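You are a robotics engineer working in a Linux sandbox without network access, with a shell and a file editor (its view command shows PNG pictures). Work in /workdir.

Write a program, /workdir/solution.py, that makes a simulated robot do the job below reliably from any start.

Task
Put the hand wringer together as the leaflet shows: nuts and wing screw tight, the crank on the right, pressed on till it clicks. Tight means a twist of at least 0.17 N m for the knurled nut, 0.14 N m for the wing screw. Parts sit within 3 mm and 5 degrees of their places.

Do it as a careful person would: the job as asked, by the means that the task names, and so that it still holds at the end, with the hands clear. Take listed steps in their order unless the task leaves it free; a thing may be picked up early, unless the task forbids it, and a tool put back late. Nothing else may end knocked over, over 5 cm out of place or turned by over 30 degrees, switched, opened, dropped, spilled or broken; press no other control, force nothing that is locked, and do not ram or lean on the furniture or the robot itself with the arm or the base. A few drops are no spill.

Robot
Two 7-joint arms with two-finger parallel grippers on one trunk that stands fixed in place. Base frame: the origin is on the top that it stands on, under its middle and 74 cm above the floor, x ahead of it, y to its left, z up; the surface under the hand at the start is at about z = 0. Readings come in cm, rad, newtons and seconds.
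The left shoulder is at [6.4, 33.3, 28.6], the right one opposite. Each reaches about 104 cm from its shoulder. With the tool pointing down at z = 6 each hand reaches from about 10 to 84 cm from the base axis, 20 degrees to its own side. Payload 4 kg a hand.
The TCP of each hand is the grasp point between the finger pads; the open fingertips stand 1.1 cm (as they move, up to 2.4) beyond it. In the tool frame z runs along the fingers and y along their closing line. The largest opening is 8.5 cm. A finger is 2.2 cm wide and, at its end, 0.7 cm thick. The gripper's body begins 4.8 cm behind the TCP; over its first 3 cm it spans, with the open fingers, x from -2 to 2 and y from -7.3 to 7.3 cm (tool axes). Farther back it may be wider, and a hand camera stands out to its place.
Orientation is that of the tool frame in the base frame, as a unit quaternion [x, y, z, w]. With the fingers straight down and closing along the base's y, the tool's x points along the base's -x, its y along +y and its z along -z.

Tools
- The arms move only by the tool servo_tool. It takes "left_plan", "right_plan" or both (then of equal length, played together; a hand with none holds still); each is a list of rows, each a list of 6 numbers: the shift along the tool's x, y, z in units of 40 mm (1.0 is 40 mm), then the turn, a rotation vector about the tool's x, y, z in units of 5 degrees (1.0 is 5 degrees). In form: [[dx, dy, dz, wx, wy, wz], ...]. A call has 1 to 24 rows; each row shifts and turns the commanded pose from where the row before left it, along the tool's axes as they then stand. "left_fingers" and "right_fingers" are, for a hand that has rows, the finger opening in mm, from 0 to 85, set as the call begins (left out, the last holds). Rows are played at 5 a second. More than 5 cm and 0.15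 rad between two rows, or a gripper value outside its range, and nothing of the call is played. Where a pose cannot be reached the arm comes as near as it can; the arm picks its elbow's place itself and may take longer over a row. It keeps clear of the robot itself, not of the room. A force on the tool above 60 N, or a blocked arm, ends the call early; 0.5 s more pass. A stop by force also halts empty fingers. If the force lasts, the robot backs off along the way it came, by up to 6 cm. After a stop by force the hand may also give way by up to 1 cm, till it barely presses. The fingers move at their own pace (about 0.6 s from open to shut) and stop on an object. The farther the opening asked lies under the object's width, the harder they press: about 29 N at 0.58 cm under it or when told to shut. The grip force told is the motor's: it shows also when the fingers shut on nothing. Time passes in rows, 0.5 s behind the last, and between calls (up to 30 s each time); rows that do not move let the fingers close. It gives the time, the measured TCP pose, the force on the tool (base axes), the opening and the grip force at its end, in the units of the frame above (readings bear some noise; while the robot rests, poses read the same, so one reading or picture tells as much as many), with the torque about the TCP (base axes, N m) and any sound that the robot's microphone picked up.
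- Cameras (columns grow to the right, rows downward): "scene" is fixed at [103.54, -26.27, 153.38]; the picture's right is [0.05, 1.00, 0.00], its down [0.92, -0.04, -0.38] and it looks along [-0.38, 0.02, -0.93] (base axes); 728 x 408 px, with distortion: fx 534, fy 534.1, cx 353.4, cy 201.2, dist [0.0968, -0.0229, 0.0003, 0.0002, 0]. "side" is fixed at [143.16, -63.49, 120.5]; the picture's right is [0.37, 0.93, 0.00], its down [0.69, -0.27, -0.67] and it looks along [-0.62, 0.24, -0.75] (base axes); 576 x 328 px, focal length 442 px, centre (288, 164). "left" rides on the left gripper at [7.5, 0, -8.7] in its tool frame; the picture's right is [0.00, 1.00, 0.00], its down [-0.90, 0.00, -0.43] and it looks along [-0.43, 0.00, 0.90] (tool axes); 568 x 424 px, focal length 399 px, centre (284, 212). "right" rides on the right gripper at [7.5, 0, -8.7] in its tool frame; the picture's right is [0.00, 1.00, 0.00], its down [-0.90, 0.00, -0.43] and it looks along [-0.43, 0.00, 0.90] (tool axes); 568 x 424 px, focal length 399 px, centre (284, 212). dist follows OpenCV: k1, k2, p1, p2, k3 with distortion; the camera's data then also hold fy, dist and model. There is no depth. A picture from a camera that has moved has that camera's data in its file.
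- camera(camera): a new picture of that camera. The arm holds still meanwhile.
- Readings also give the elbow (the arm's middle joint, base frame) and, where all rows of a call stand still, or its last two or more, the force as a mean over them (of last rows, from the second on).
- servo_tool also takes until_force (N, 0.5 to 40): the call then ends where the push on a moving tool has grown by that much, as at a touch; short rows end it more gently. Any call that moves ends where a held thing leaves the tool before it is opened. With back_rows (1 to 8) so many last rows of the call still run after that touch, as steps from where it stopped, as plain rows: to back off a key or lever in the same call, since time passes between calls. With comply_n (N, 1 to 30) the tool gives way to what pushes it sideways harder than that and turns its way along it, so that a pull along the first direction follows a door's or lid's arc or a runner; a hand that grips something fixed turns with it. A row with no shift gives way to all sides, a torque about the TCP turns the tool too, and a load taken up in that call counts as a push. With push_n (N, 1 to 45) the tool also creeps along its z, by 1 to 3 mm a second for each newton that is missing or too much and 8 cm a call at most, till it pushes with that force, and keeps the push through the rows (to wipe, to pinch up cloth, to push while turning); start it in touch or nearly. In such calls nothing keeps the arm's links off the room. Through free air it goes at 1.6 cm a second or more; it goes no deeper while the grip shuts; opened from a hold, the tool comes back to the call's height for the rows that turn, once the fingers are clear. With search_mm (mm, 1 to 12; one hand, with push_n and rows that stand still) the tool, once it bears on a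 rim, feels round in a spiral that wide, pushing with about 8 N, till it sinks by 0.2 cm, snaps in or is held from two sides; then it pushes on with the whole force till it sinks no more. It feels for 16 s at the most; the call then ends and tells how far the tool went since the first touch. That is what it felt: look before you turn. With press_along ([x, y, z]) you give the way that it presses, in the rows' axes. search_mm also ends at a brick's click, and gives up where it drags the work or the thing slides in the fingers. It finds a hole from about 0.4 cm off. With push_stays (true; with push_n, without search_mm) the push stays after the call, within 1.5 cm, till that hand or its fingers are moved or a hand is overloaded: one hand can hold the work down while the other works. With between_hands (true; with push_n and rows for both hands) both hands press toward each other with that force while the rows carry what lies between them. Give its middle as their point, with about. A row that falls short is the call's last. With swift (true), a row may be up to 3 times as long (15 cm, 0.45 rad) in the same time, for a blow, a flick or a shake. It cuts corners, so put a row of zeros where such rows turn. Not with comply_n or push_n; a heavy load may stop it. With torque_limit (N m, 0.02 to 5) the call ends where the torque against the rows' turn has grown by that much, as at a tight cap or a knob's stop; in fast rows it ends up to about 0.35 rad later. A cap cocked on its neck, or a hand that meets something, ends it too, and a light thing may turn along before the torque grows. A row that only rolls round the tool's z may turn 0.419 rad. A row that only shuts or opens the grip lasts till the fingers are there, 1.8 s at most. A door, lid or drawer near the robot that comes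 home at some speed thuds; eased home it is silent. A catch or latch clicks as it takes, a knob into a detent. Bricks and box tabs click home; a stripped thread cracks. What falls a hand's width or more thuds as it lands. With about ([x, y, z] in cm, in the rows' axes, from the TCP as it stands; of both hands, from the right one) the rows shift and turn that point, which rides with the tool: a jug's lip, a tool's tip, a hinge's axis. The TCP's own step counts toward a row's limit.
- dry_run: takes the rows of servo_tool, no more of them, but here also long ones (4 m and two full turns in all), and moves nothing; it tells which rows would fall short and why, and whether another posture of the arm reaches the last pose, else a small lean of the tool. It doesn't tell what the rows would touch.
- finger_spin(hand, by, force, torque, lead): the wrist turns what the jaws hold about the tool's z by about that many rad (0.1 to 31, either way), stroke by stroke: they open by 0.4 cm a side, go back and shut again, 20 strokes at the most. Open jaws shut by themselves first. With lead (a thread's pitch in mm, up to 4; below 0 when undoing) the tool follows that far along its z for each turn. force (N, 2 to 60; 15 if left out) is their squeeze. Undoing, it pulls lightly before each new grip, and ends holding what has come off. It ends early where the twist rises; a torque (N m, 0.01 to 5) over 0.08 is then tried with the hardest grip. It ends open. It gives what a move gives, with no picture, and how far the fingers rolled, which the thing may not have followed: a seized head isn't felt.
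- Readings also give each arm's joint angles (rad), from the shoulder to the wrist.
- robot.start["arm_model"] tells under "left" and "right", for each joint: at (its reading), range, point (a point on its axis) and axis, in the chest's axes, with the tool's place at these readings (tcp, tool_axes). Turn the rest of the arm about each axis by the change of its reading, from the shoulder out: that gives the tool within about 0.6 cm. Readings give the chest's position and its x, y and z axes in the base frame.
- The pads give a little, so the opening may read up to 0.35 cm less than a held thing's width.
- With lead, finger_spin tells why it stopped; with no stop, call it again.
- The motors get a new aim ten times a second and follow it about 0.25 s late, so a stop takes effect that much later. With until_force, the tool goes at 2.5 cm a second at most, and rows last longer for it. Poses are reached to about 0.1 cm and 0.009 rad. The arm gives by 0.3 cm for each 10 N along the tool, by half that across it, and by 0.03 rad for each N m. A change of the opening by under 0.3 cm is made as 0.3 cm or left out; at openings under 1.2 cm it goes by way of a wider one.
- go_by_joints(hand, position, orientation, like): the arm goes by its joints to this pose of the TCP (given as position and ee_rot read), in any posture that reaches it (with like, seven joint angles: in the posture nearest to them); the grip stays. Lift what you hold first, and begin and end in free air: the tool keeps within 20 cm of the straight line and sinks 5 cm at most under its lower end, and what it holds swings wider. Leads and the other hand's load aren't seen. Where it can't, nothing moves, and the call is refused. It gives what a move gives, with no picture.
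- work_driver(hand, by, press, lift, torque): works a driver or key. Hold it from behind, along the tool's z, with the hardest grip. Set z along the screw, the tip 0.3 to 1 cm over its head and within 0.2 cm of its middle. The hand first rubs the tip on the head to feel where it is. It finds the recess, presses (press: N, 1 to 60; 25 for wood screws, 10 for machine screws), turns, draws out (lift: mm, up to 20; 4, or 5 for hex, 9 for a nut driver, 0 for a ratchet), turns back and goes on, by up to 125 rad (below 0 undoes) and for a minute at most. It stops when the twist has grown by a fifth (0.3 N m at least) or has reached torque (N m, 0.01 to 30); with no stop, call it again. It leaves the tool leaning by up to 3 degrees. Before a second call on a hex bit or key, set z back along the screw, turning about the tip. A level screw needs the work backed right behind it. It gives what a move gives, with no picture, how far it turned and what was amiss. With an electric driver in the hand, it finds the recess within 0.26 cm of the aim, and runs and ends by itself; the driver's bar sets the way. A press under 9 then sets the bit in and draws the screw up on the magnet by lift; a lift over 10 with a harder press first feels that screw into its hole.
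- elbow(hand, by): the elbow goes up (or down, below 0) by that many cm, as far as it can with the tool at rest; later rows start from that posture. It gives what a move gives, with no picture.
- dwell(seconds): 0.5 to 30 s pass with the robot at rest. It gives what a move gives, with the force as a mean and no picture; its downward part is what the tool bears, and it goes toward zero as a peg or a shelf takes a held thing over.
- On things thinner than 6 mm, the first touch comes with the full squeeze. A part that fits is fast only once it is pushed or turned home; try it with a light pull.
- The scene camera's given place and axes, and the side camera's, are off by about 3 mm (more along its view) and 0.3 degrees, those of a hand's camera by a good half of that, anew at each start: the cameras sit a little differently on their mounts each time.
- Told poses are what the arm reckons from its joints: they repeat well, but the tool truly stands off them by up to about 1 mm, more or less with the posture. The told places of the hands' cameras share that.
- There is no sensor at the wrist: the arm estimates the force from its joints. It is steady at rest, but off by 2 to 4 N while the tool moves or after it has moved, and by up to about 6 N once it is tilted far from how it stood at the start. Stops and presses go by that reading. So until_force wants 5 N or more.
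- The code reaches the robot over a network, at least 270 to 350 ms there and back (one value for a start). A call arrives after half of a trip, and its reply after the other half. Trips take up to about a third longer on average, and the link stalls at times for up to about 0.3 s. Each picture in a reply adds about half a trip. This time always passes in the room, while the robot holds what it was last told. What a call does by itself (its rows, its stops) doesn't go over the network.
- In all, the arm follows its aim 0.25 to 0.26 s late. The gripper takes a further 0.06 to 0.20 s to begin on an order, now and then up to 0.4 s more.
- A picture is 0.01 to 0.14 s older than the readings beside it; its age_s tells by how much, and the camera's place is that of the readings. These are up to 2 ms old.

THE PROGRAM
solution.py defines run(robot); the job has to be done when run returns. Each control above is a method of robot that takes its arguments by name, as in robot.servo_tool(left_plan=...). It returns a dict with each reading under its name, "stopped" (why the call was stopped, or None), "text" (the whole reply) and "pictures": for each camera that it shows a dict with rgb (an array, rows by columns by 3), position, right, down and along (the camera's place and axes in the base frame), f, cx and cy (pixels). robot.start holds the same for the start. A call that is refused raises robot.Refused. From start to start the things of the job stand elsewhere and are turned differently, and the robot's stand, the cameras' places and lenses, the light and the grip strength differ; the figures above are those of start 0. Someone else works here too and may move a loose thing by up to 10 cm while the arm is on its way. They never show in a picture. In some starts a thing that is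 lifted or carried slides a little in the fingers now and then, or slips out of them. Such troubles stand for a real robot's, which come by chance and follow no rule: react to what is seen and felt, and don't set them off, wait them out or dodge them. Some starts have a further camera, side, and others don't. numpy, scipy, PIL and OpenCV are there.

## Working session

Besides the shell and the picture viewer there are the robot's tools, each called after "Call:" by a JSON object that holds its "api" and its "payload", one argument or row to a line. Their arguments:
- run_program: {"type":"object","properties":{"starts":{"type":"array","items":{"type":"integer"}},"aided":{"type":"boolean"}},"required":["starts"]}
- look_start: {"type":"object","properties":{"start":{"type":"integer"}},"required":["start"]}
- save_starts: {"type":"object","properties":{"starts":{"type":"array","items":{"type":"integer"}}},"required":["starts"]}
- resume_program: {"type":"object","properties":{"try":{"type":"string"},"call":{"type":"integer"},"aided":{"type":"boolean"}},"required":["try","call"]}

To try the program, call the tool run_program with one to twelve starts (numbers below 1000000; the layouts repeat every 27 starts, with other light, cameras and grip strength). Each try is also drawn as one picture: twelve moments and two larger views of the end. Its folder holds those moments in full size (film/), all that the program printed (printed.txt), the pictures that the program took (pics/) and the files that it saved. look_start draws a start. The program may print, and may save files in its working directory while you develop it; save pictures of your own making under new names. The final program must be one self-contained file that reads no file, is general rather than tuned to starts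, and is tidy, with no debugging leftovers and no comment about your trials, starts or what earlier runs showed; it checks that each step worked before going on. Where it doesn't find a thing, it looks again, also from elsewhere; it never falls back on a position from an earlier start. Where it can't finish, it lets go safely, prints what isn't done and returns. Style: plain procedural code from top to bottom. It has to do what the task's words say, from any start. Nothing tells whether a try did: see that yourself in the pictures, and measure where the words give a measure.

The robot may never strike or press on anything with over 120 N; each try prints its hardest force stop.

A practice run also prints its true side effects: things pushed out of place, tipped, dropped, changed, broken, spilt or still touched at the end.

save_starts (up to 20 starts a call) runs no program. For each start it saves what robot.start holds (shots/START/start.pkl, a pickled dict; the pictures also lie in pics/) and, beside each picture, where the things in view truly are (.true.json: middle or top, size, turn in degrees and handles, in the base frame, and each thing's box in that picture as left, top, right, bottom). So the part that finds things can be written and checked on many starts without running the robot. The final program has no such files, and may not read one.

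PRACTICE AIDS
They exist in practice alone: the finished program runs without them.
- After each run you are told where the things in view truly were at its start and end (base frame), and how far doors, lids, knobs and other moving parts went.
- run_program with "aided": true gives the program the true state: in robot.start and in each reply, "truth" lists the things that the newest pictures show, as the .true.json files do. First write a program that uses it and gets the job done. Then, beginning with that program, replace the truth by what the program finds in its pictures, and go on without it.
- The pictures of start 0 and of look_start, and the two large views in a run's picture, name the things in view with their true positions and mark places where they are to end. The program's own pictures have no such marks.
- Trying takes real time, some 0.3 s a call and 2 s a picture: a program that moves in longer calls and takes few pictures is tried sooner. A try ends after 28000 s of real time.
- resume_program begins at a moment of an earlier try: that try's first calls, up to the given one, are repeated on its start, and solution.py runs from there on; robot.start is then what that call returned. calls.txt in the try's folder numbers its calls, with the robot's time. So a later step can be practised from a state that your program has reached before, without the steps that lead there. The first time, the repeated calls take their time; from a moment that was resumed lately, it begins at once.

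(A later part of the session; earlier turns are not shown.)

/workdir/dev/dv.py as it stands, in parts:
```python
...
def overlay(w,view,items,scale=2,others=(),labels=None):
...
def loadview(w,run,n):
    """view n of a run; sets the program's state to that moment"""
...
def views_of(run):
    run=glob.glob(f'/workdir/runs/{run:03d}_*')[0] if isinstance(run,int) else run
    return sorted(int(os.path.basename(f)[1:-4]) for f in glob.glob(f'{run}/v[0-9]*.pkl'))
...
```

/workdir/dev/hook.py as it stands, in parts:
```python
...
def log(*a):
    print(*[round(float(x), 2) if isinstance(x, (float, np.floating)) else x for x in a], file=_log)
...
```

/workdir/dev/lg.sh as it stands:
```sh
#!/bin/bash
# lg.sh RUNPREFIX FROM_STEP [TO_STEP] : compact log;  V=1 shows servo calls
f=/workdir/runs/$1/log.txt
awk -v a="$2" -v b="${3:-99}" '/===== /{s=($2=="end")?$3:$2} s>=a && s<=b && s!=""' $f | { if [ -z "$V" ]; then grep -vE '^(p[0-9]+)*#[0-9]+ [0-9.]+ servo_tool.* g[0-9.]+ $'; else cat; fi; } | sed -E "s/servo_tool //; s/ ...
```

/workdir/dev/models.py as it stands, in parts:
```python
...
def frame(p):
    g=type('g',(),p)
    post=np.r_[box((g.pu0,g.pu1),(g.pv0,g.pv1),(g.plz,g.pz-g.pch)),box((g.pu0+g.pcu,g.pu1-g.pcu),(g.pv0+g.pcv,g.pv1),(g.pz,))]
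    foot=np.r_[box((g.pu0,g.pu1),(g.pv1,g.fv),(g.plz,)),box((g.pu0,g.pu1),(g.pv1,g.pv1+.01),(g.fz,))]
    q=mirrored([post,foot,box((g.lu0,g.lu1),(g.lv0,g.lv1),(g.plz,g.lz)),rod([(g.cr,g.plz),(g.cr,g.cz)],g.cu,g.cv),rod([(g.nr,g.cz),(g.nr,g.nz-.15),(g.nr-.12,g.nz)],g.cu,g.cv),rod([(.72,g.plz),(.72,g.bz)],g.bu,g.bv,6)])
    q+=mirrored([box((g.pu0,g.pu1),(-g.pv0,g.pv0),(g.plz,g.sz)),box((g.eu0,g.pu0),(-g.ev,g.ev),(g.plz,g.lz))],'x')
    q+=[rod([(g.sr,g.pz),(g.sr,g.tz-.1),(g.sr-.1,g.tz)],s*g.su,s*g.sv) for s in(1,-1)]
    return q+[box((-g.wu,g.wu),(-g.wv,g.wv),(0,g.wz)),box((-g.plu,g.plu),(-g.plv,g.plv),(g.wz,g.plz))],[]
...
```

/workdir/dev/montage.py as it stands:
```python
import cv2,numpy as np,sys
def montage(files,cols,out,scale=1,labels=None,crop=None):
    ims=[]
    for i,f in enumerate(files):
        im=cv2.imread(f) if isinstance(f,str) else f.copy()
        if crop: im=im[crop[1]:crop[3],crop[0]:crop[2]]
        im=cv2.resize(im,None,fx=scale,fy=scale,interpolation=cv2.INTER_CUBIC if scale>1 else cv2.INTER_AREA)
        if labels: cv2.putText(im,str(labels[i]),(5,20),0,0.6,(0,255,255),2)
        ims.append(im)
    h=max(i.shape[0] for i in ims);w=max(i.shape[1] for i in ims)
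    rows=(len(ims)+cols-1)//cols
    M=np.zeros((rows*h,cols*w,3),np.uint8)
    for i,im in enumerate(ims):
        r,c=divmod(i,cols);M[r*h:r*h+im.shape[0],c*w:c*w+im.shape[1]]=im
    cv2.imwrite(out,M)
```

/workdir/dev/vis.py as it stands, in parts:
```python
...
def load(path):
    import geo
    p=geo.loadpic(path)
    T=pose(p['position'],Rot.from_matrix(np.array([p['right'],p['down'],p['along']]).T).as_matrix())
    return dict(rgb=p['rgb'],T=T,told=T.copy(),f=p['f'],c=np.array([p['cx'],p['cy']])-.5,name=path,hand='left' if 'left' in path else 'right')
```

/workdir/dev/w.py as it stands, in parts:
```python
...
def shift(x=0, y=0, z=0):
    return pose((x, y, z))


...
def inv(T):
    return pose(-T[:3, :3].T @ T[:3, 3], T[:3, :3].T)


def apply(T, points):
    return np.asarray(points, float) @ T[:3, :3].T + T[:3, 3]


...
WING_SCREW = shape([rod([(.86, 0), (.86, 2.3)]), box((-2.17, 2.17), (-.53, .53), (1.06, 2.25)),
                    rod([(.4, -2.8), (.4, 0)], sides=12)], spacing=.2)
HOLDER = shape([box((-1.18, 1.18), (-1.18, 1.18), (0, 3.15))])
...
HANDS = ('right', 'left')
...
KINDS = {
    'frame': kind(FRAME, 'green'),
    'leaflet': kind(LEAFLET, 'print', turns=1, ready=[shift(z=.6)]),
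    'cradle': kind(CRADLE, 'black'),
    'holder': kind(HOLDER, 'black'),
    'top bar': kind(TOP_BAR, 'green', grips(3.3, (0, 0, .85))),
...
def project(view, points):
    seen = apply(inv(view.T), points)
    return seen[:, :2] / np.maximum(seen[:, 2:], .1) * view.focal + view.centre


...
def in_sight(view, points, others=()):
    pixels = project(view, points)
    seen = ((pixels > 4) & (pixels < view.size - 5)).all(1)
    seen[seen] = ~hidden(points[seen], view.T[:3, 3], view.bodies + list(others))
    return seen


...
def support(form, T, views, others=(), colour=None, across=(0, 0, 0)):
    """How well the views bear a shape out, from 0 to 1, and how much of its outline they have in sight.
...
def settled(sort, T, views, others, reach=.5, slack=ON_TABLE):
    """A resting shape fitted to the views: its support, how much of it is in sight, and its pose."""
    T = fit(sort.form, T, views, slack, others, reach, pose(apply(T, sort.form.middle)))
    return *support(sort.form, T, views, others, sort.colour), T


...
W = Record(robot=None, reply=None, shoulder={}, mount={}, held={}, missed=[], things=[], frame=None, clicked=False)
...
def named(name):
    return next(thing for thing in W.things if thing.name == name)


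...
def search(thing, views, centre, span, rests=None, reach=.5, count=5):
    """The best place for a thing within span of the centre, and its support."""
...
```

View /workdir/v/a.png

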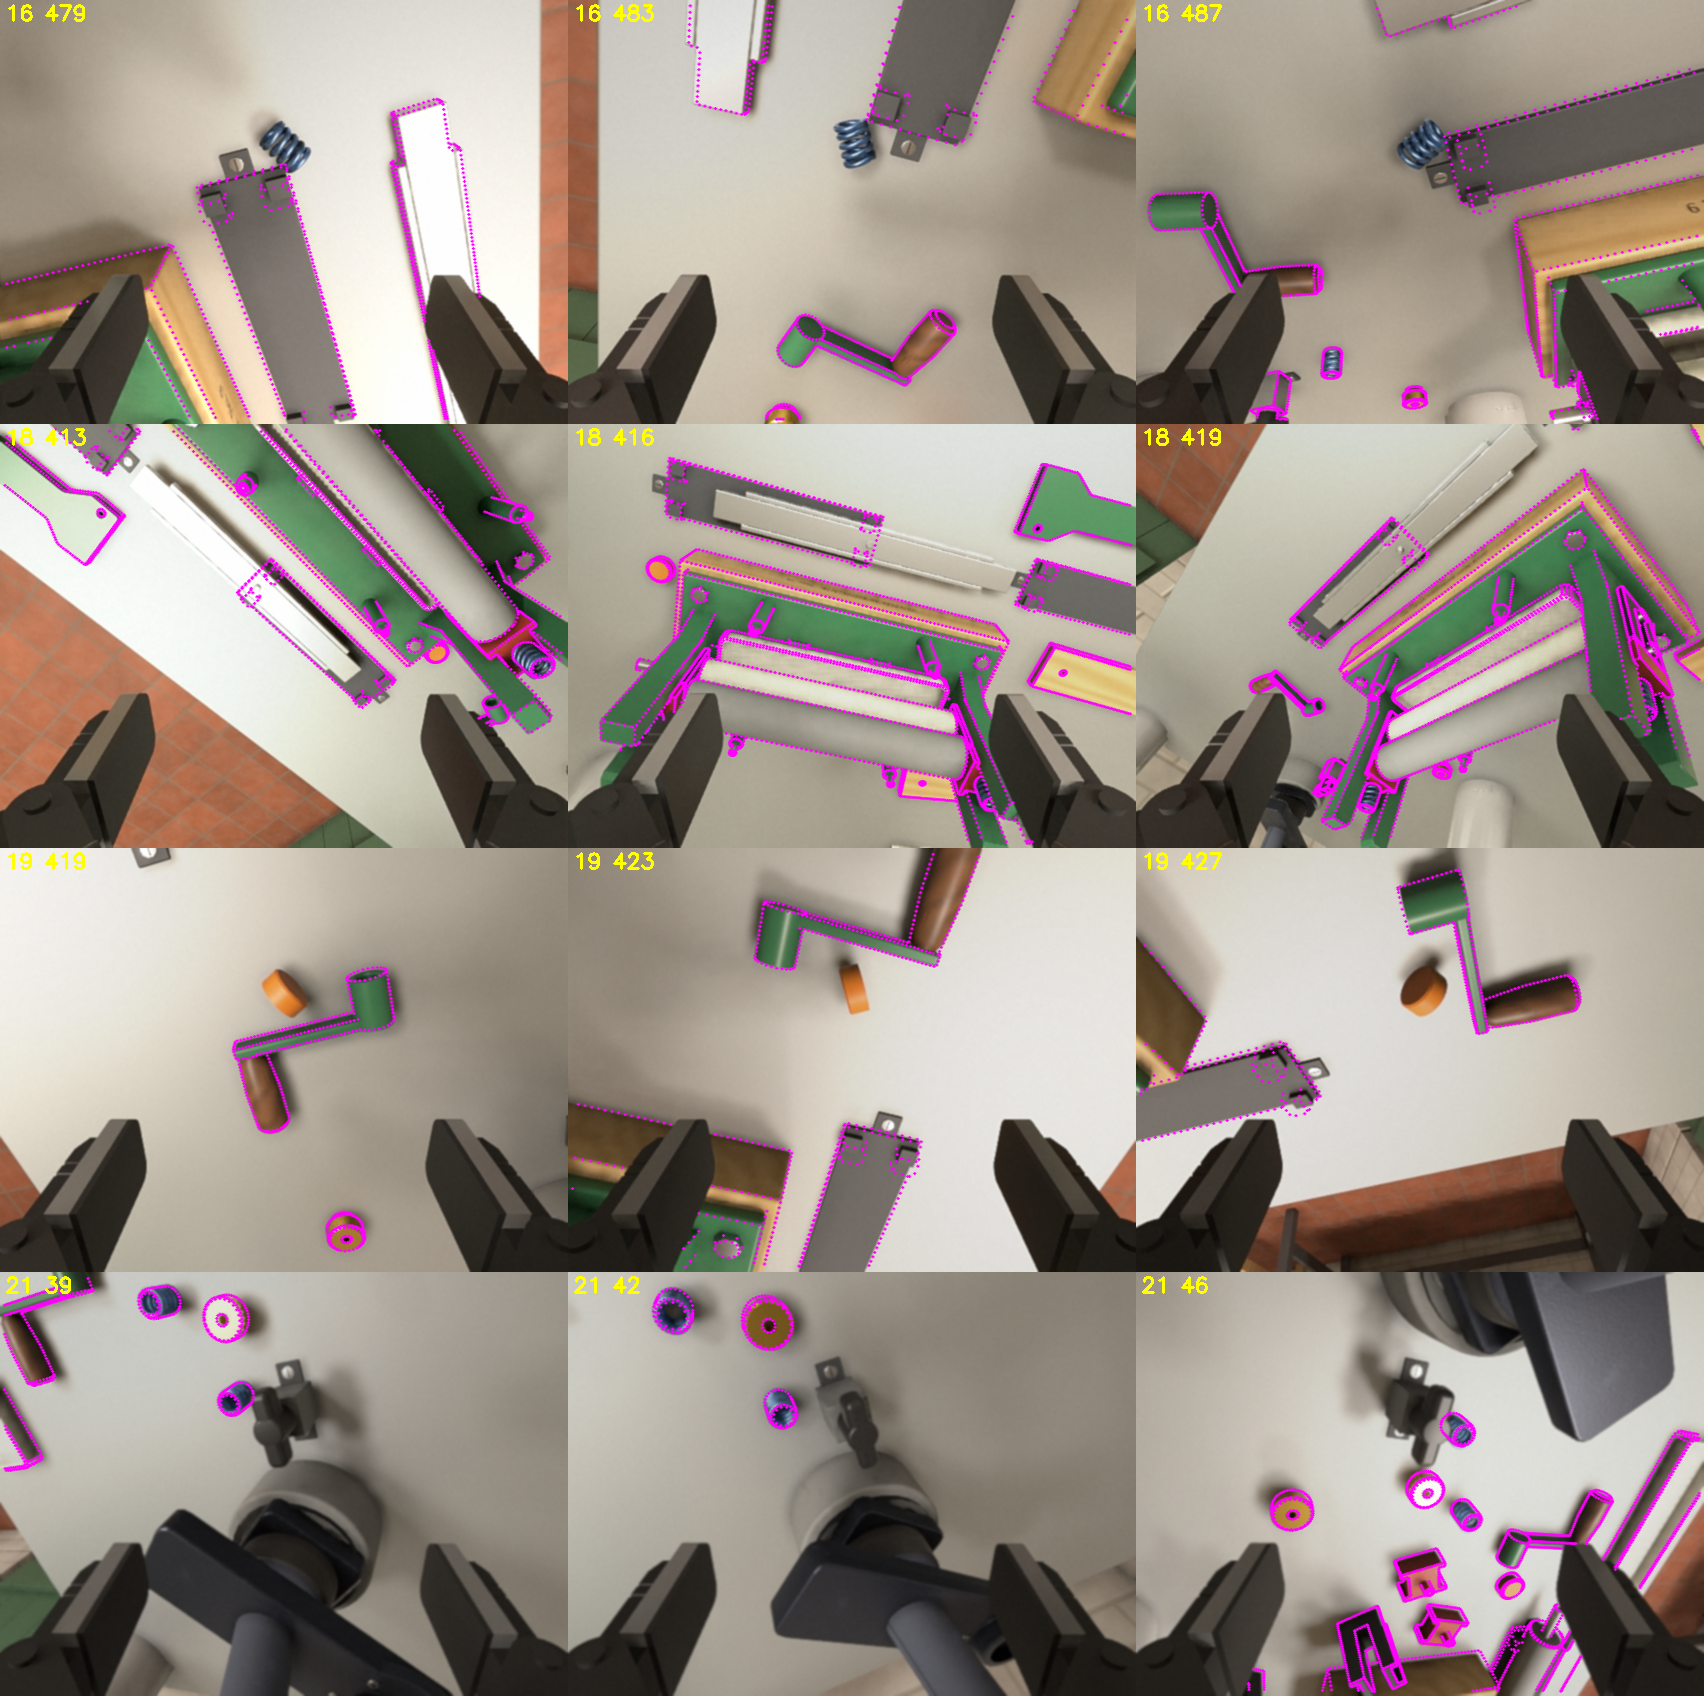

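```bash
cd /workdir && V=1 C=170 dev/lg.sh 026_start18 8 8 | grep -v "elbow\|on frame" | sed -n '12,34p'; echo; V=1 C=250 dev/lg.sh 026_start17 7 8 | grep -B14 -A2 MISHAP | grep -v "on frame" | cut -c1-250; echo; V=1 C=250 dev/lg.sh 026_start17 17 17 | grep -B16 -m1 MISHAP | cut -c1-250
```

```text
#336 693.6 {left: 3, left_fingers: 10.0} [36.18 -0.61 3.42] [179.88 0.01 134.09] F[-0.2, -0.9, 0.5] w1.73 g18.8 
#337 696.2 {left: 9, until_force: 20} [36.21 -0.6 7.41] [-179.96 0.01 134.09] F[0.1, -0.8, 1.0] w1.73 g18.9 
#339 699.1 {left: 7} [22.96 0.05 8.92] [-179.72 0.06 90.01] F[0.2, -0.2, 0.6] w1.73 g18.6 
#341 702.8 {left: 7} [22.98 -0.02 24.48] [-180. 0.3 90.01] F[-0.3, 0.0, 1.6] w1.73 g18.9 
#342 708.1 {left: 23, until_force: 9} [13.08 0. 24.42] [179.74 -0.34 90.01] F[-0.4, 0.7, 1.3] w1.73 g19.5 
#344 710.5 {right: 5, right_fingers: 85.0} [-6.37 15.44 38.46] [-171.33 11.02 -171.19] F[-3.0, 2.4, -0.5] w8.51 g0.1 
#345 712.4 {right: 5, right_fingers: 85.0} [-4.52 8.4 34.75] [-166.33 24.26 -165.57] F[-4.0, 1.9, 1.1] w8.51 g0.1 
#346 714.4 {right: 6, right_fingers: 85.0} [0.27 0.05 30.37] [-165.69 42.96 -159.43] F[-2.5, 1.7, 3.1] w8.51 g0.1 
 entry 2.0 hover 5.5 [left, right]
p347 TRUE spring [13.1 -0.01 22.09] off [0.01 -0.04 0. ] tilt 0 yaw 73.0
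p348 TRUE spring [13.1 -0.01 22.09] off [0.01 -0.04 0. ] tilt 0 yaw 73.0
 in hand 2 0.86 0.86 [0.11 0. 0.01]
 error [0.06 0.11 0.13 0.16 -0.17 -0.1 ] 0.13
#349 717.0 {left: 3} [12.99 -0.17 24.59] [-180. 0.3 90.12] F[0.2, -0.6, 0.8] w1.73 g19.2 
#350 719.4 {left: 8, until_force: 7} [13.11 -0.02 21.04] [179.78 -0.23 90.01] F[0.1, 0.5, 1.1] w1.73 g19.2 
p351 TRUE spring [13.1 -0.01 18.69] off [-0.02 -0.12 -0.02] tilt 0 yaw 73.0
p352 TRUE spring [13.1 -0.01 18.79] off [-0.02 -0.12 0.08] tilt 0 yaw 73.0
 in hand 2 0.88 0.88 [0.02 -0.05 -0. ]
 error [0.09 0.12 -0.06 0.16 -0.17 -0.12] 0.16
#353 722.0 {left: 3} [13.04 -0.15 20.98] [-179.9 -0.37 89.65] F[0.4, 0.7, 0.9] w1.73 g18.9 
p354 TRUE spring [12.95 -0.15 18.69] off [-0.08 -0.15 -0. ] tilt 0 yaw 72.0
p355 TRUE spring [12.95 -0.15 18.69] off [-0.08 -0.15 -0. ] tilt 0 yaw 72.0
 in hand 2 0.89 0.89 [0.04 -0.03 -0.01]

#343 724.6 elbow {hand: left, by: 30} [31. -1.4 7.41] [-179.88 -0.32 152.09] F[2.9, -1.6, -1.4] w1.68 g25.4 left hand out of reach, approached as far as the arm can: row 1
#344 dry left hand would fall short: row 7, 8, 9, 10, 11 (row 7: joint 7 at its end (1 is at the shoulder); short by 0.4 cm and 0.052 rad; another posture of the arm reaches the last pose)
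#345 dry left hand would fall short: row 7, 8, 9, 10, 11 (row 7: joint 7 at its end (1 is at the shoulder); short by 0.4 cm and 0.052 rad; another posture of the arm reaches the last pose)
#346 dry left hand would fall short: row 9, 10, 11, 12, 13, 14, 15 (row 9: joint 7 at its end (1 is at the shoulder); short by 0.4 cm and 0.052 rad; another posture of the arm reaches the last pose)
#347 727.3 elbow {hand: left, by: 30} [30.99 -1.39 7.43] [-179.88 -0.32 152.09] F[1.9, -0.6, -0.4] w1.68 g25.0 left hand out of reach, approached as far as the arm can: row 1
#348 dry left hand would fall short: row 9, 10, 11 (row 9: joint 6, 7 at its end (1 is at the shoulder); short by 12.5 cm and 0.017 rad; another posture of the arm reaches the last pose)
#349 dry left hand would fall short: row 9, 10, 11 (row 9: joint 6, 7 at its end (1 is at the shoulder); short by 12.5 cm and 0.017 rad; another posture of the arm reaches the last pose)
#350 dry left hand would fall short: row 12, 13, 14, 15 (row 12: joint 6, 7 at its end (1 is at the shoulder); short by 0.9 cm and 0.017 rad; another posture of the arm reaches the last pose)
#351 dry left hand would fall short: row 10, 11 (row 10: joint 6, 7 at its end (1 is at the shoulder); short by 18.3 cm and 0.0 rad; another posture of the arm reaches the last pose)
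#352 dry left hand would fall short: row 10, 11 (row 10: joint 6, 7 at its end (1 is at the shoulder); short by 18.3 cm and 0.0 rad; another posture of the arm reaches the last pose)
#353 dry left hand would fall short: row 14, 15 (row 14: joint 6, 7 at its end (1 is at the shoulder); short by 18.3 cm and 0.0 rad; another posture of the arm reaches the last pose)
#354 dry left hand would fall short: row 14, 15, 16, 17 (row 14: joint 6, 7 at its end (1 is at the shoulder); short by 0.6 cm and 0.035 rad; another posture of the arm reaches the last pose)
#355 dry left hand would fall short: row 15, 16, 17, 18, 19, 20, 21, 22, 23, 24 (row 15: joint 6, 7 at its end (1 is at the shoulder); short by 1.7 cm and 0.105 rad; another posture of the arm reaches the last pose)
#356 dry left hand would fall short: row 14, 15, 16, 17, 18, 19, 20, 21, 22, 23, 24 (row 14: joint 6, 7 at its end (1 is at the shoulder); short by 0.9 cm and 0.052 rad; another posture of the arm reaches the last pose)
MISHAP there is no way to carry the spring in this hold
#358 736.6 {left: 2} [31.02 -1.41 6.43] [-179.9 0.1 152.09] F[2.4, -1.2, 0.5] w1.68 g25.3 
#359 737.7 elbow {hand: left, by: 30} [31.01 -1.42 6.43] [-179.9 0.1 152.09] F[2.4, -1.3, 0.5] w1.68 g25.7 left hand out of reach, approached as far as the arm can: row 1

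#715 1952.8 {left: 3, left_fingers: 19.8} [28.68 -9.32 5.5 ] [179.9 21.52 98.69] F[-1.3, -3.2, 1.6] w1.96 g0.1 
#716 1954.8 {left: 6, until_force: 7} [28.65 -9.32 2.84] [-179.87 21.99 99.3 ] F[-0.6, -1.4, 1.0] w1.96 g0.1 
#717 1956.6 {left: 3, left_fingers: 0.0} [28.62 -9.34 2.87] [-179.91 22.41 99.35] F[0.0, -2.0, 1.2] w0.64 g40.1 
#718 1959.5 {left: 10, until_force: 20} [28.77 -9.3 6.99] [179.97 21.94 99.27] F[1.2, -0.3, -0.6] w0.64 g39.6 
#719 1960.7 elbow {hand: left, by: 30} [28.79 -9.29 6.94] [179.81 21.89 99.24] F[1.1, -0.3, -0.6] w0.64 g40.0 left hand out of reach, approached as far as the arm can: row 1
#720 dry left hand would fall short: row 2, 3, 4, 5, 6, 7, 8, 9, 10, 11, 12, 13, 14, 15, 16, 17 (row 2: joint 6, 7 at its end (1 is at the shoulder); short by 0.7 cm and 0.07 rad; another posture of the arm reaches the last pose)
#721 dry left hand would fall short: row 2, 3, 4, 5, 6, 7, 8, 9, 10, 11, 12, 13, 14, 15, 16, 17 (row 2: joint 6, 7 at its end (1 is at the shoulder); short by 0.7 cm and 0.07 rad; another posture of the arm reaches the last pose)
#722 dry left hand would fall short: row 2, 3, 4, 5, 6, 7, 8, 9, 10, 11, 12, 13, 14, 15, 16, 17, 18 (row 2: joint 6, 7 at its end (1 is at the shoulder); short by 0.3 cm and 0.035 rad; another posture of the arm reaches the last pose)
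#723 1963.2 elbow {hand: left, by: 30} [28.79 -9.3 6.94] [179.81 21.89 99.24] F[1.1, -0.3, -0.5] w0.64 g39.7 left hand out of reach, approached as far as the arm can: row 1
#724 dry left hand would fall short: row 2, 3, 4, 5, 6, 7, 8, 9, 10, 11, 12, 13, 14, 15, 16, 17, 18 (row 2: joint 6, 7 at its end (1 is at the shoulder); short by 1.7 cm and 0.105 rad; another posture of the arm reaches the last pose)
#725 dry left hand would fall short: row 2, 3, 4, 5, 6, 7, 8, 9, 10, 11, 12, 13, 14, 15, 16, 17 (row 2: joint 6, 7 at its end (1 is at the shoulder); short by 1.2 cm and 0.087 rad; another posture of the arm reaches the last pose)
#726 dry left hand would fall short: row 2, 3, 4, 5, 6, 7, 8, 9, 10, 11, 12, 13, 14, 15, 16, 17 (row 2: joint 6, 7 at its end (1 is at the shoulder); short by 1.2 cm and 0.087 rad; another posture of the arm reaches the last pose)
#727 1965.8 elbow {hand: left, by: 30} [28.79 -9.3 6.94] [179.81 21.89 99.24] F[1.2, -0.3, -0.6] w0.64 g39.8 left hand out of reach, approached as far as the arm can: row 1
#728 dry left hand would fall short: row 3, 4, 5, 6, 7, 8, 9, 10, 11, 12, 13, 14, 15 (row 3: joint 6, 7 at its end (1 is at the shoulder); short by 0.8 cm and 0.07 rad; another posture of the arm reaches the last pose)
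#729 dry left hand would fall short: row 3, 4, 5, 6, 7, 8, 9, 10, 11, 12, 13, 14, 15 (row 3: joint 6, 7 at its end (1 is at the shoulder); short by 0.8 cm and 0.07 rad; another posture of the arm reaches the last pose)
#730 dry left hand would fall short: row 4, 5, 6, 8, 9, 10, 11, 12, 13, 14, 15, 16, 17 (row 4: joint 6, 7 at its end (1 is at the shoulder); short by 0.5 cm and 0.035 rad; another posture of the arm reaches the last pose)
MISHAP there is no way to carry the crank in this hold
```

```bash
cd /workdir/dev && cat > t_tmp.py <<'E'
from dv import *
import w
from w import *
for s in (13,15,17,22):
    run=f'/workdir/runs/026_start{s}'; last=None
    for n in views_of(run):
        if n<340: continue
        p=pickle.load(open(f'{run}/v{n:03d}.pkl','rb'));F=p['state']['things'][0]['T']
        for t in p['reply'].get('truth',[]):
            c=apply(inv(F),t['centre'])
            if t['name']=='pressure bar' and c[2]>15 and c[2]<19 and t['tilt']!=last: last=t['tilt']; print(s,n,c.round(2),t['tilt'])
E
python3 t_tmp.py; cd ..; grep -E "finger_spin" runs/026_start13/log.txt | sed -E 's/\[[^]]*\] \[[^]]*\] F\[[^]]*\]//' | cut -c1-260
```

```text
13 374 [-0.18 -0.01 18.49] 2
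13 727 [-0.04 -0.01 18.49] 3
15 370 [-0.07  0.04 18.49] 0
15 714 [-0.07  0.04 18.49] 1
17 424 [-0.02 -0.   18.49] 1
17 795 [ 0.05 -0.07 18.49] 2
17 815 [ 0.05 -0.07 18.49] 1
22 432 [-0.02 -0.   18.51] 2
22 461 [ 0.05  0.07 18.51] 1
22 737 [ 0.05  0.07 18.51] 2
22 755 [ 0.12 -0.   18.51] 0
#477 1033.1 finger_spin {'hand': 'right', 'by': 29.670597283903604, 'torque': 0.26, 'lead': 1.2}  w3.71 g0.0 fingers rolled: 16.232 | strokes: 6
#478 1093.0 finger_spin {'hand': 'right', 'by': 29.670597283903604, 'torque': 0.26, 'lead': 1.2}  w3.68 g0.1 fingers rolled: 12.566 | strokes: 5
#479 1145.2 finger_spin {'hand': 'right', 'by': 29.670597283903604, 'torque': 0.26, 'lead': 1.2}  w3.58 g0.1 fingers rolled: 8.762 | strokes: 5 | stopped: the twist at the wrist rose to the torque asked for
#540 1321.9 finger_spin {'hand': 'right', 'by': 29.670597283903604, 'torque': 0.26, 'lead': 1.2}  w3.71 g0.0 fingers rolled: 16.755 | strokes: 6
#541 1393.6 finger_spin {'hand': 'right', 'by': 29.670597283903604, 'torque': 0.26, 'lead': 1.2}  w3.71 g0.1 fingers rolled: 15.708 | strokes: 6
#542 1432.5 finger_spin {'hand': 'right', 'by': 29.670597283903604, 'torque': 0.26, 'lead': 1.2}  w3.68 g0.0 fingers rolled: 5.166 | strokes: 4 | stopped: the twist at the wrist rose to the torque asked for
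#593 1592.5 finger_spin {'hand': 'right', 'by': 29.670597283903604, 'torque': 0.08, 'lead': 1.2}  w6.46 g0.1 fingers rolled: 15.01 | strokes: 6
#594 1660.1 finger_spin {'hand': 'right', 'by': 29.670597283903604, 'torque': 0.08, 'lead': 1.2}  w6.46 g0.0 fingers rolled: 12.566 | strokes: 5
#595 1727.1 finger_spin {'hand': 'right', 'by': 29.670597283903604, 'torque': 0.08, 'lead': 1.2}  w6.46 g0.2 fingers rolled: 9.652 | strokes: 6 | stopped: the twist at the wrist rose to the torque asked for
#596 1739.7 finger_spin {'hand': 'right', 'by': 0.4363323129985824, 'torque': 0.22, 'lead': 1.2}  w6.46 g0.0 fingers rolled: 0.017 | strokes: 2 | stopped: the twist at the wrist rose to the torque asked for
```

```bash
cd /workdir/dev && cat > t_tmp.py <<'E'
from dv import *
import w
from w import *
for s in (13,15,16,17,18,19,22):
    run=f'/workdir/runs/026_start{s}'
    for hand in HANDS:
        last=None;out=[]
        for n in views_of(run):
            p=pickle.load(open(f'{run}/v{n:03d}.pkl','rb'));q=np.array(p['reply'][hand+'_joint angles'])
            key=(q[5]>0,q[3]>0,abs((q[4]+np.pi)%(2*np.pi)-np.pi)>2.2)
            if key!=last: out.append(f'{n}:{q}'); last=key
        print(s,hand,*out[:5],sep='\n    ' if len(out)>1 else ' ')
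print(p['state']['model']['left']['range'])
E
python3 t_tmp.py
```

```text
13 right 3:[-0.56 -0.06  0.14  1.55  0.01  1.65 -0.01]
13 left 3:[ 0.23  0.11  0.16  1.51 -0.01  1.52  0.03]
15 right 3:[-0.65 -0.06  0.05  1.55  0.    1.65  0.  ]
15
    left
    3:[ 0.14  0.11  0.07  1.51 -0.01  1.52  0.01]
    302:[ 1.8   0.67  0.83  1.76  0.34 -0.06  0.93]
    320:[ 1.9   0.61  0.33  1.79 -0.27  0.79  0.4 ]
16 right 3:[-0.56 -0.06  0.14  1.55  0.01  1.65 -0.01]
16 left 3:[ 0.18  0.11  0.11  1.51 -0.01  1.52  0.02]
17 right 3:[-0.56 -0.06  0.13  1.55  0.01  1.65 -0.01]
17
    left
    3:[ 0.18  0.11  0.12  1.51 -0.02  1.53  0.02]
    316:[ 1.48  0.56  0.31  1.75 -1.31 -0.28  2.24]
    338:[ 1.2   0.57 -0.11  1.86 -3.05 -0.72  3.05]
    447:[ 0.74  0.43 -0.86  1.72 -1.92 -0.82  3.04]
    465:[-0.67  0.2  -0.94  1.48 -2.98 -1.54  2.96]
18 right 3:[-0.55 -0.06  0.14  1.55  0.01  1.65 -0.01]
18 left 3:[ 0.16  0.11  0.09  1.51 -0.01  1.52  0.02]
19 right 3:[-0.53 -0.06  0.16  1.55  0.01  1.65 -0.01]
19 left 3:[ 0.21  0.1   0.14  1.51 -0.01  1.52  0.02]
22 right 3:[-0.7  -0.06  0.01  1.55 -0.    1.65  0.01]
22 left 3:[ 0.14  0.11  0.07  1.51 -0.01  1.52  0.02]
[[-3.05433, 3.05433], [-2.19911, 2.19911], [-3.05433, 3.05433], [0.03491, 2.53073], [-3.05433, 3.05433], [-2.04204, 2.04204], [-3.05433, 3.05433]]
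```

```bash
cd /workdir/dev && cat > t_tmp.py <<'E'
from dv import *
import w
from w import *
w.log=lambda *a:None
out=[]
for s in (21,13,15,16,17,18,19,22):
    run=f'/workdir/runs/026_start{s}'
    ns=[n for n in views_of(run) if n<(48 if s==21 else 40)]
    vs=[loadview(w,run,n) for n in ns]
    T=W.frame.T@shift(41.0,7.0,3.13)
    H=(HOLDER,shift(z=-3.13)@T)
    vs=[v for v in vs if v.camera!='scene' and in_sight(v,T[None,:3,3])[0]]
    sc,iv,T=settled(KINDS['wing screw'],T,vs,[H])
    print(s,[ (v.n,round(support(WING_SCREW,T,[v],[],'black')[0],2),round(support(WING_SCREW,T,[v],[H],'black')[0],2),round(support(WING_SCREW,T,[v],[H])[0],2)) for v in vs])
    if s in (21,15):
      for v in vs[-3:]:
        im=overlay(w,v,[(WING_SCREW,T),H],4); u=(project(v,T[None,:3,3])[0]*4).astype(int); im=cv2.copyMakeBorder(im,200,200,200,200,0); out.append(im[u[1]:u[1]+400,u[0]:u[0]+400])
montage(out,5,'/workdir/v/a.png')
E
python3 t_tmp.py | sed 's/np.float64//g'; grep -h "found wing" ../runs/026*/log.txt
```

```text
21 [(29, (0.51), (0.51), (0.51)), (33, (0.55), (0.6), (0.6)), (36, (0.44), (0.51), (0.51)), (39, (0.26), (0.29), (0.29)), (42, (0.55), (0.58), (0.58)), (46, (0.14), (0.16), (0.23))]
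13 [(30, (0.74), (0.74), (0.74)), (33, (0.69), (0.7), (0.7)), (36, (0.48), (0.54), (0.54))]
15 [(29, (0.05), (0.05), (0.22)), (34, (0.05), (0.04), (0.21)), (38, (0.05), (0.06), (0.37))]
16 [(29, (0.61), (0.61), (0.61)), (32, (0.52), (0.58), (0.58)), (35, (0.55), (0.64), (0.64)), (38, (0.39), (0.43), (0.43))]
17 [(29, (0.74), (0.74), (0.74)), (32, (0.69), (0.76), (0.76)), (35, (0.66), (0.76), (0.76))]
18 [(30, (0.73), (0.73), (0.73)), (33, (0.64), (0.71), (0.71)), (36, (0.64), (0.72), (0.72))]
19 [(29, (0.75), (0.75), (0.75)), (32, (0.62), (0.7), (0.7)), (35, (0.59), (0.68), (0.68))]
22 [(30, (0.45), (0.44), (0.44)), (35, (0.53), (0.53), (0.53)), (38, (0.28), (0.32), (0.32))]
found wing screw 0.72 [40.91  6.99  3.1 ] [0.02 0.04 0.4 ]
found wing screw 0.56 [40.96  7.07  3.1 ] [ 0.03  0.05 -0.16]
found wing screw 0.54 [41.01  7.01  3.11] [0.02 0.03 0.56]
found wing screw 0.68 [40.93  6.87  3.15] [-0.02 -0.03 -0.15]
found wing screw 0.68 [41.04  6.92  3.11] [-0.04  0.02 -0.71]
found wing screw 0.67 [41.03  6.89  3.11] [-0.    0.02 -0.68]
found wing screw 0.46 [41.02  6.99  3.13] [ 0.02 -0.01  0.34]
p84found wing screw 0.49 [40.98  7.    3.11] [ 0.02 -0.   -0.05]
found wing screw 0.56 [41.08  7.31  3.16] [ 0.05  0.   -0.17]
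```

View /workdir/v/a.png

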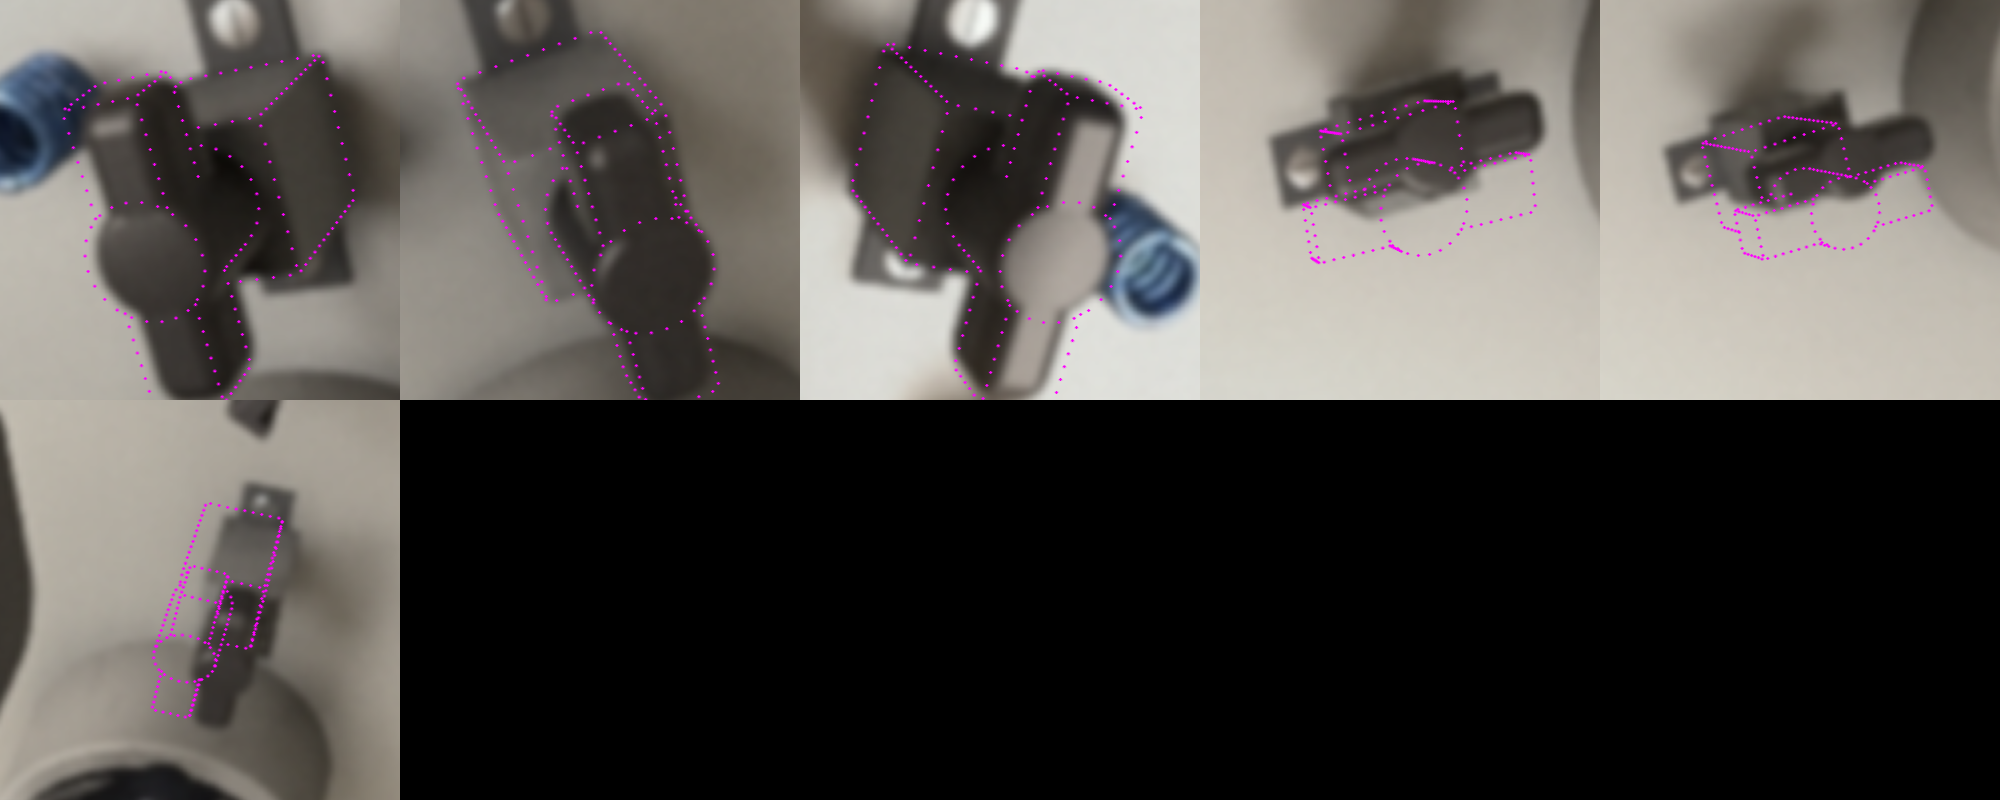

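```bash
cd /workdir/dev && cat dimfit.py; cat > t_tmp.py <<'E'
from dv import *
import w
from w import *
w.log=lambda *a:None
out=[]
for s in (13,15,17,22):
    run=f'/workdir/runs/026_start{s}'
    L=open(run+'/log.txt').read()
    import re
    a,b=[int(re.search(rf'===== {k} .*?call (\d+)',L).group(1)) for k in (14,15)]
    ns=[n for n in views_of(run) if a<n<=b]
    print(s,ns)
    for n in ns[:3]+ns[-2:]:
        v=loadview(w,run,n); T=named('wing screw').T
        im=overlay(w,v,[],3); u=(project(v,apply(T,(0,0,1))[None])[0]*3).astype(int); im=cv2.copyMakeBorder(im,200,200,200,200,0); im=im[max(u[1],0):max(u[1],0)+400,max(u[0],0):max(u[0],0)+400].copy(); im=cv2.resize(im,(400,400)); im=np.uint8(255*(im/255)**.6); cv2.putText(im,f'{s} {n}',(5,20),0,.7,(0,255,255),2);out.append(im)
montage(out,5,'/workdir/v/a.png')
E
python3 t_tmp.py
```

```text
from dv import *
import w
from w import *
from scipy.optimize import minimize
def score(form,T,v,others=()):
    some=outline(v,form,T,others)
    if len(some)<4: return 0,0
    _,off,wt=nearest_edges(v,form,T,some,2.5)
    return (wt*np.exp(-.5*(off/.8)**2)).sum(),len(some)
def dimfit(make,p,obs,steps=(.16,.08,.04,.02),free=None):
    """obs: list of [view,T,slack,others]"""
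    p=dict(p)
    def total(q):
        f=make(**q);r=np.array([score(f,o[1],o[0],o[3]) for o in obs]);return np.mean(r[:,0]/np.maximum(r[:,1],1))
    for st in steps:
        f=make(**p)
        for o in obs: o[1]=fit(f,o[1],[o[0]],o[2],o[3],.3)
        best=total(p)
        for k in free or p:
            for d in (st,-st):
                while True:
                    q={**p,k:p[k]+d}
                    try: s=total(q)
                    except Exception: break
                    if s<=best: break
                    p,best=q,s
        print(st,round(best,3),{k:round(v,2) for k,v in p.items()})
    return p
13 [553, 570, 571, 574, 575, 581, 582, 590, 598]
15 [527, 543, 544, 547, 548, 550, 551, 556, 557, 565, 573]
17 [589, 607, 608, 610, 611, 617, 618, 624, 632, 640]
22 [579, 596, 597, 599, 600, 606, 607, 615, 623]
```

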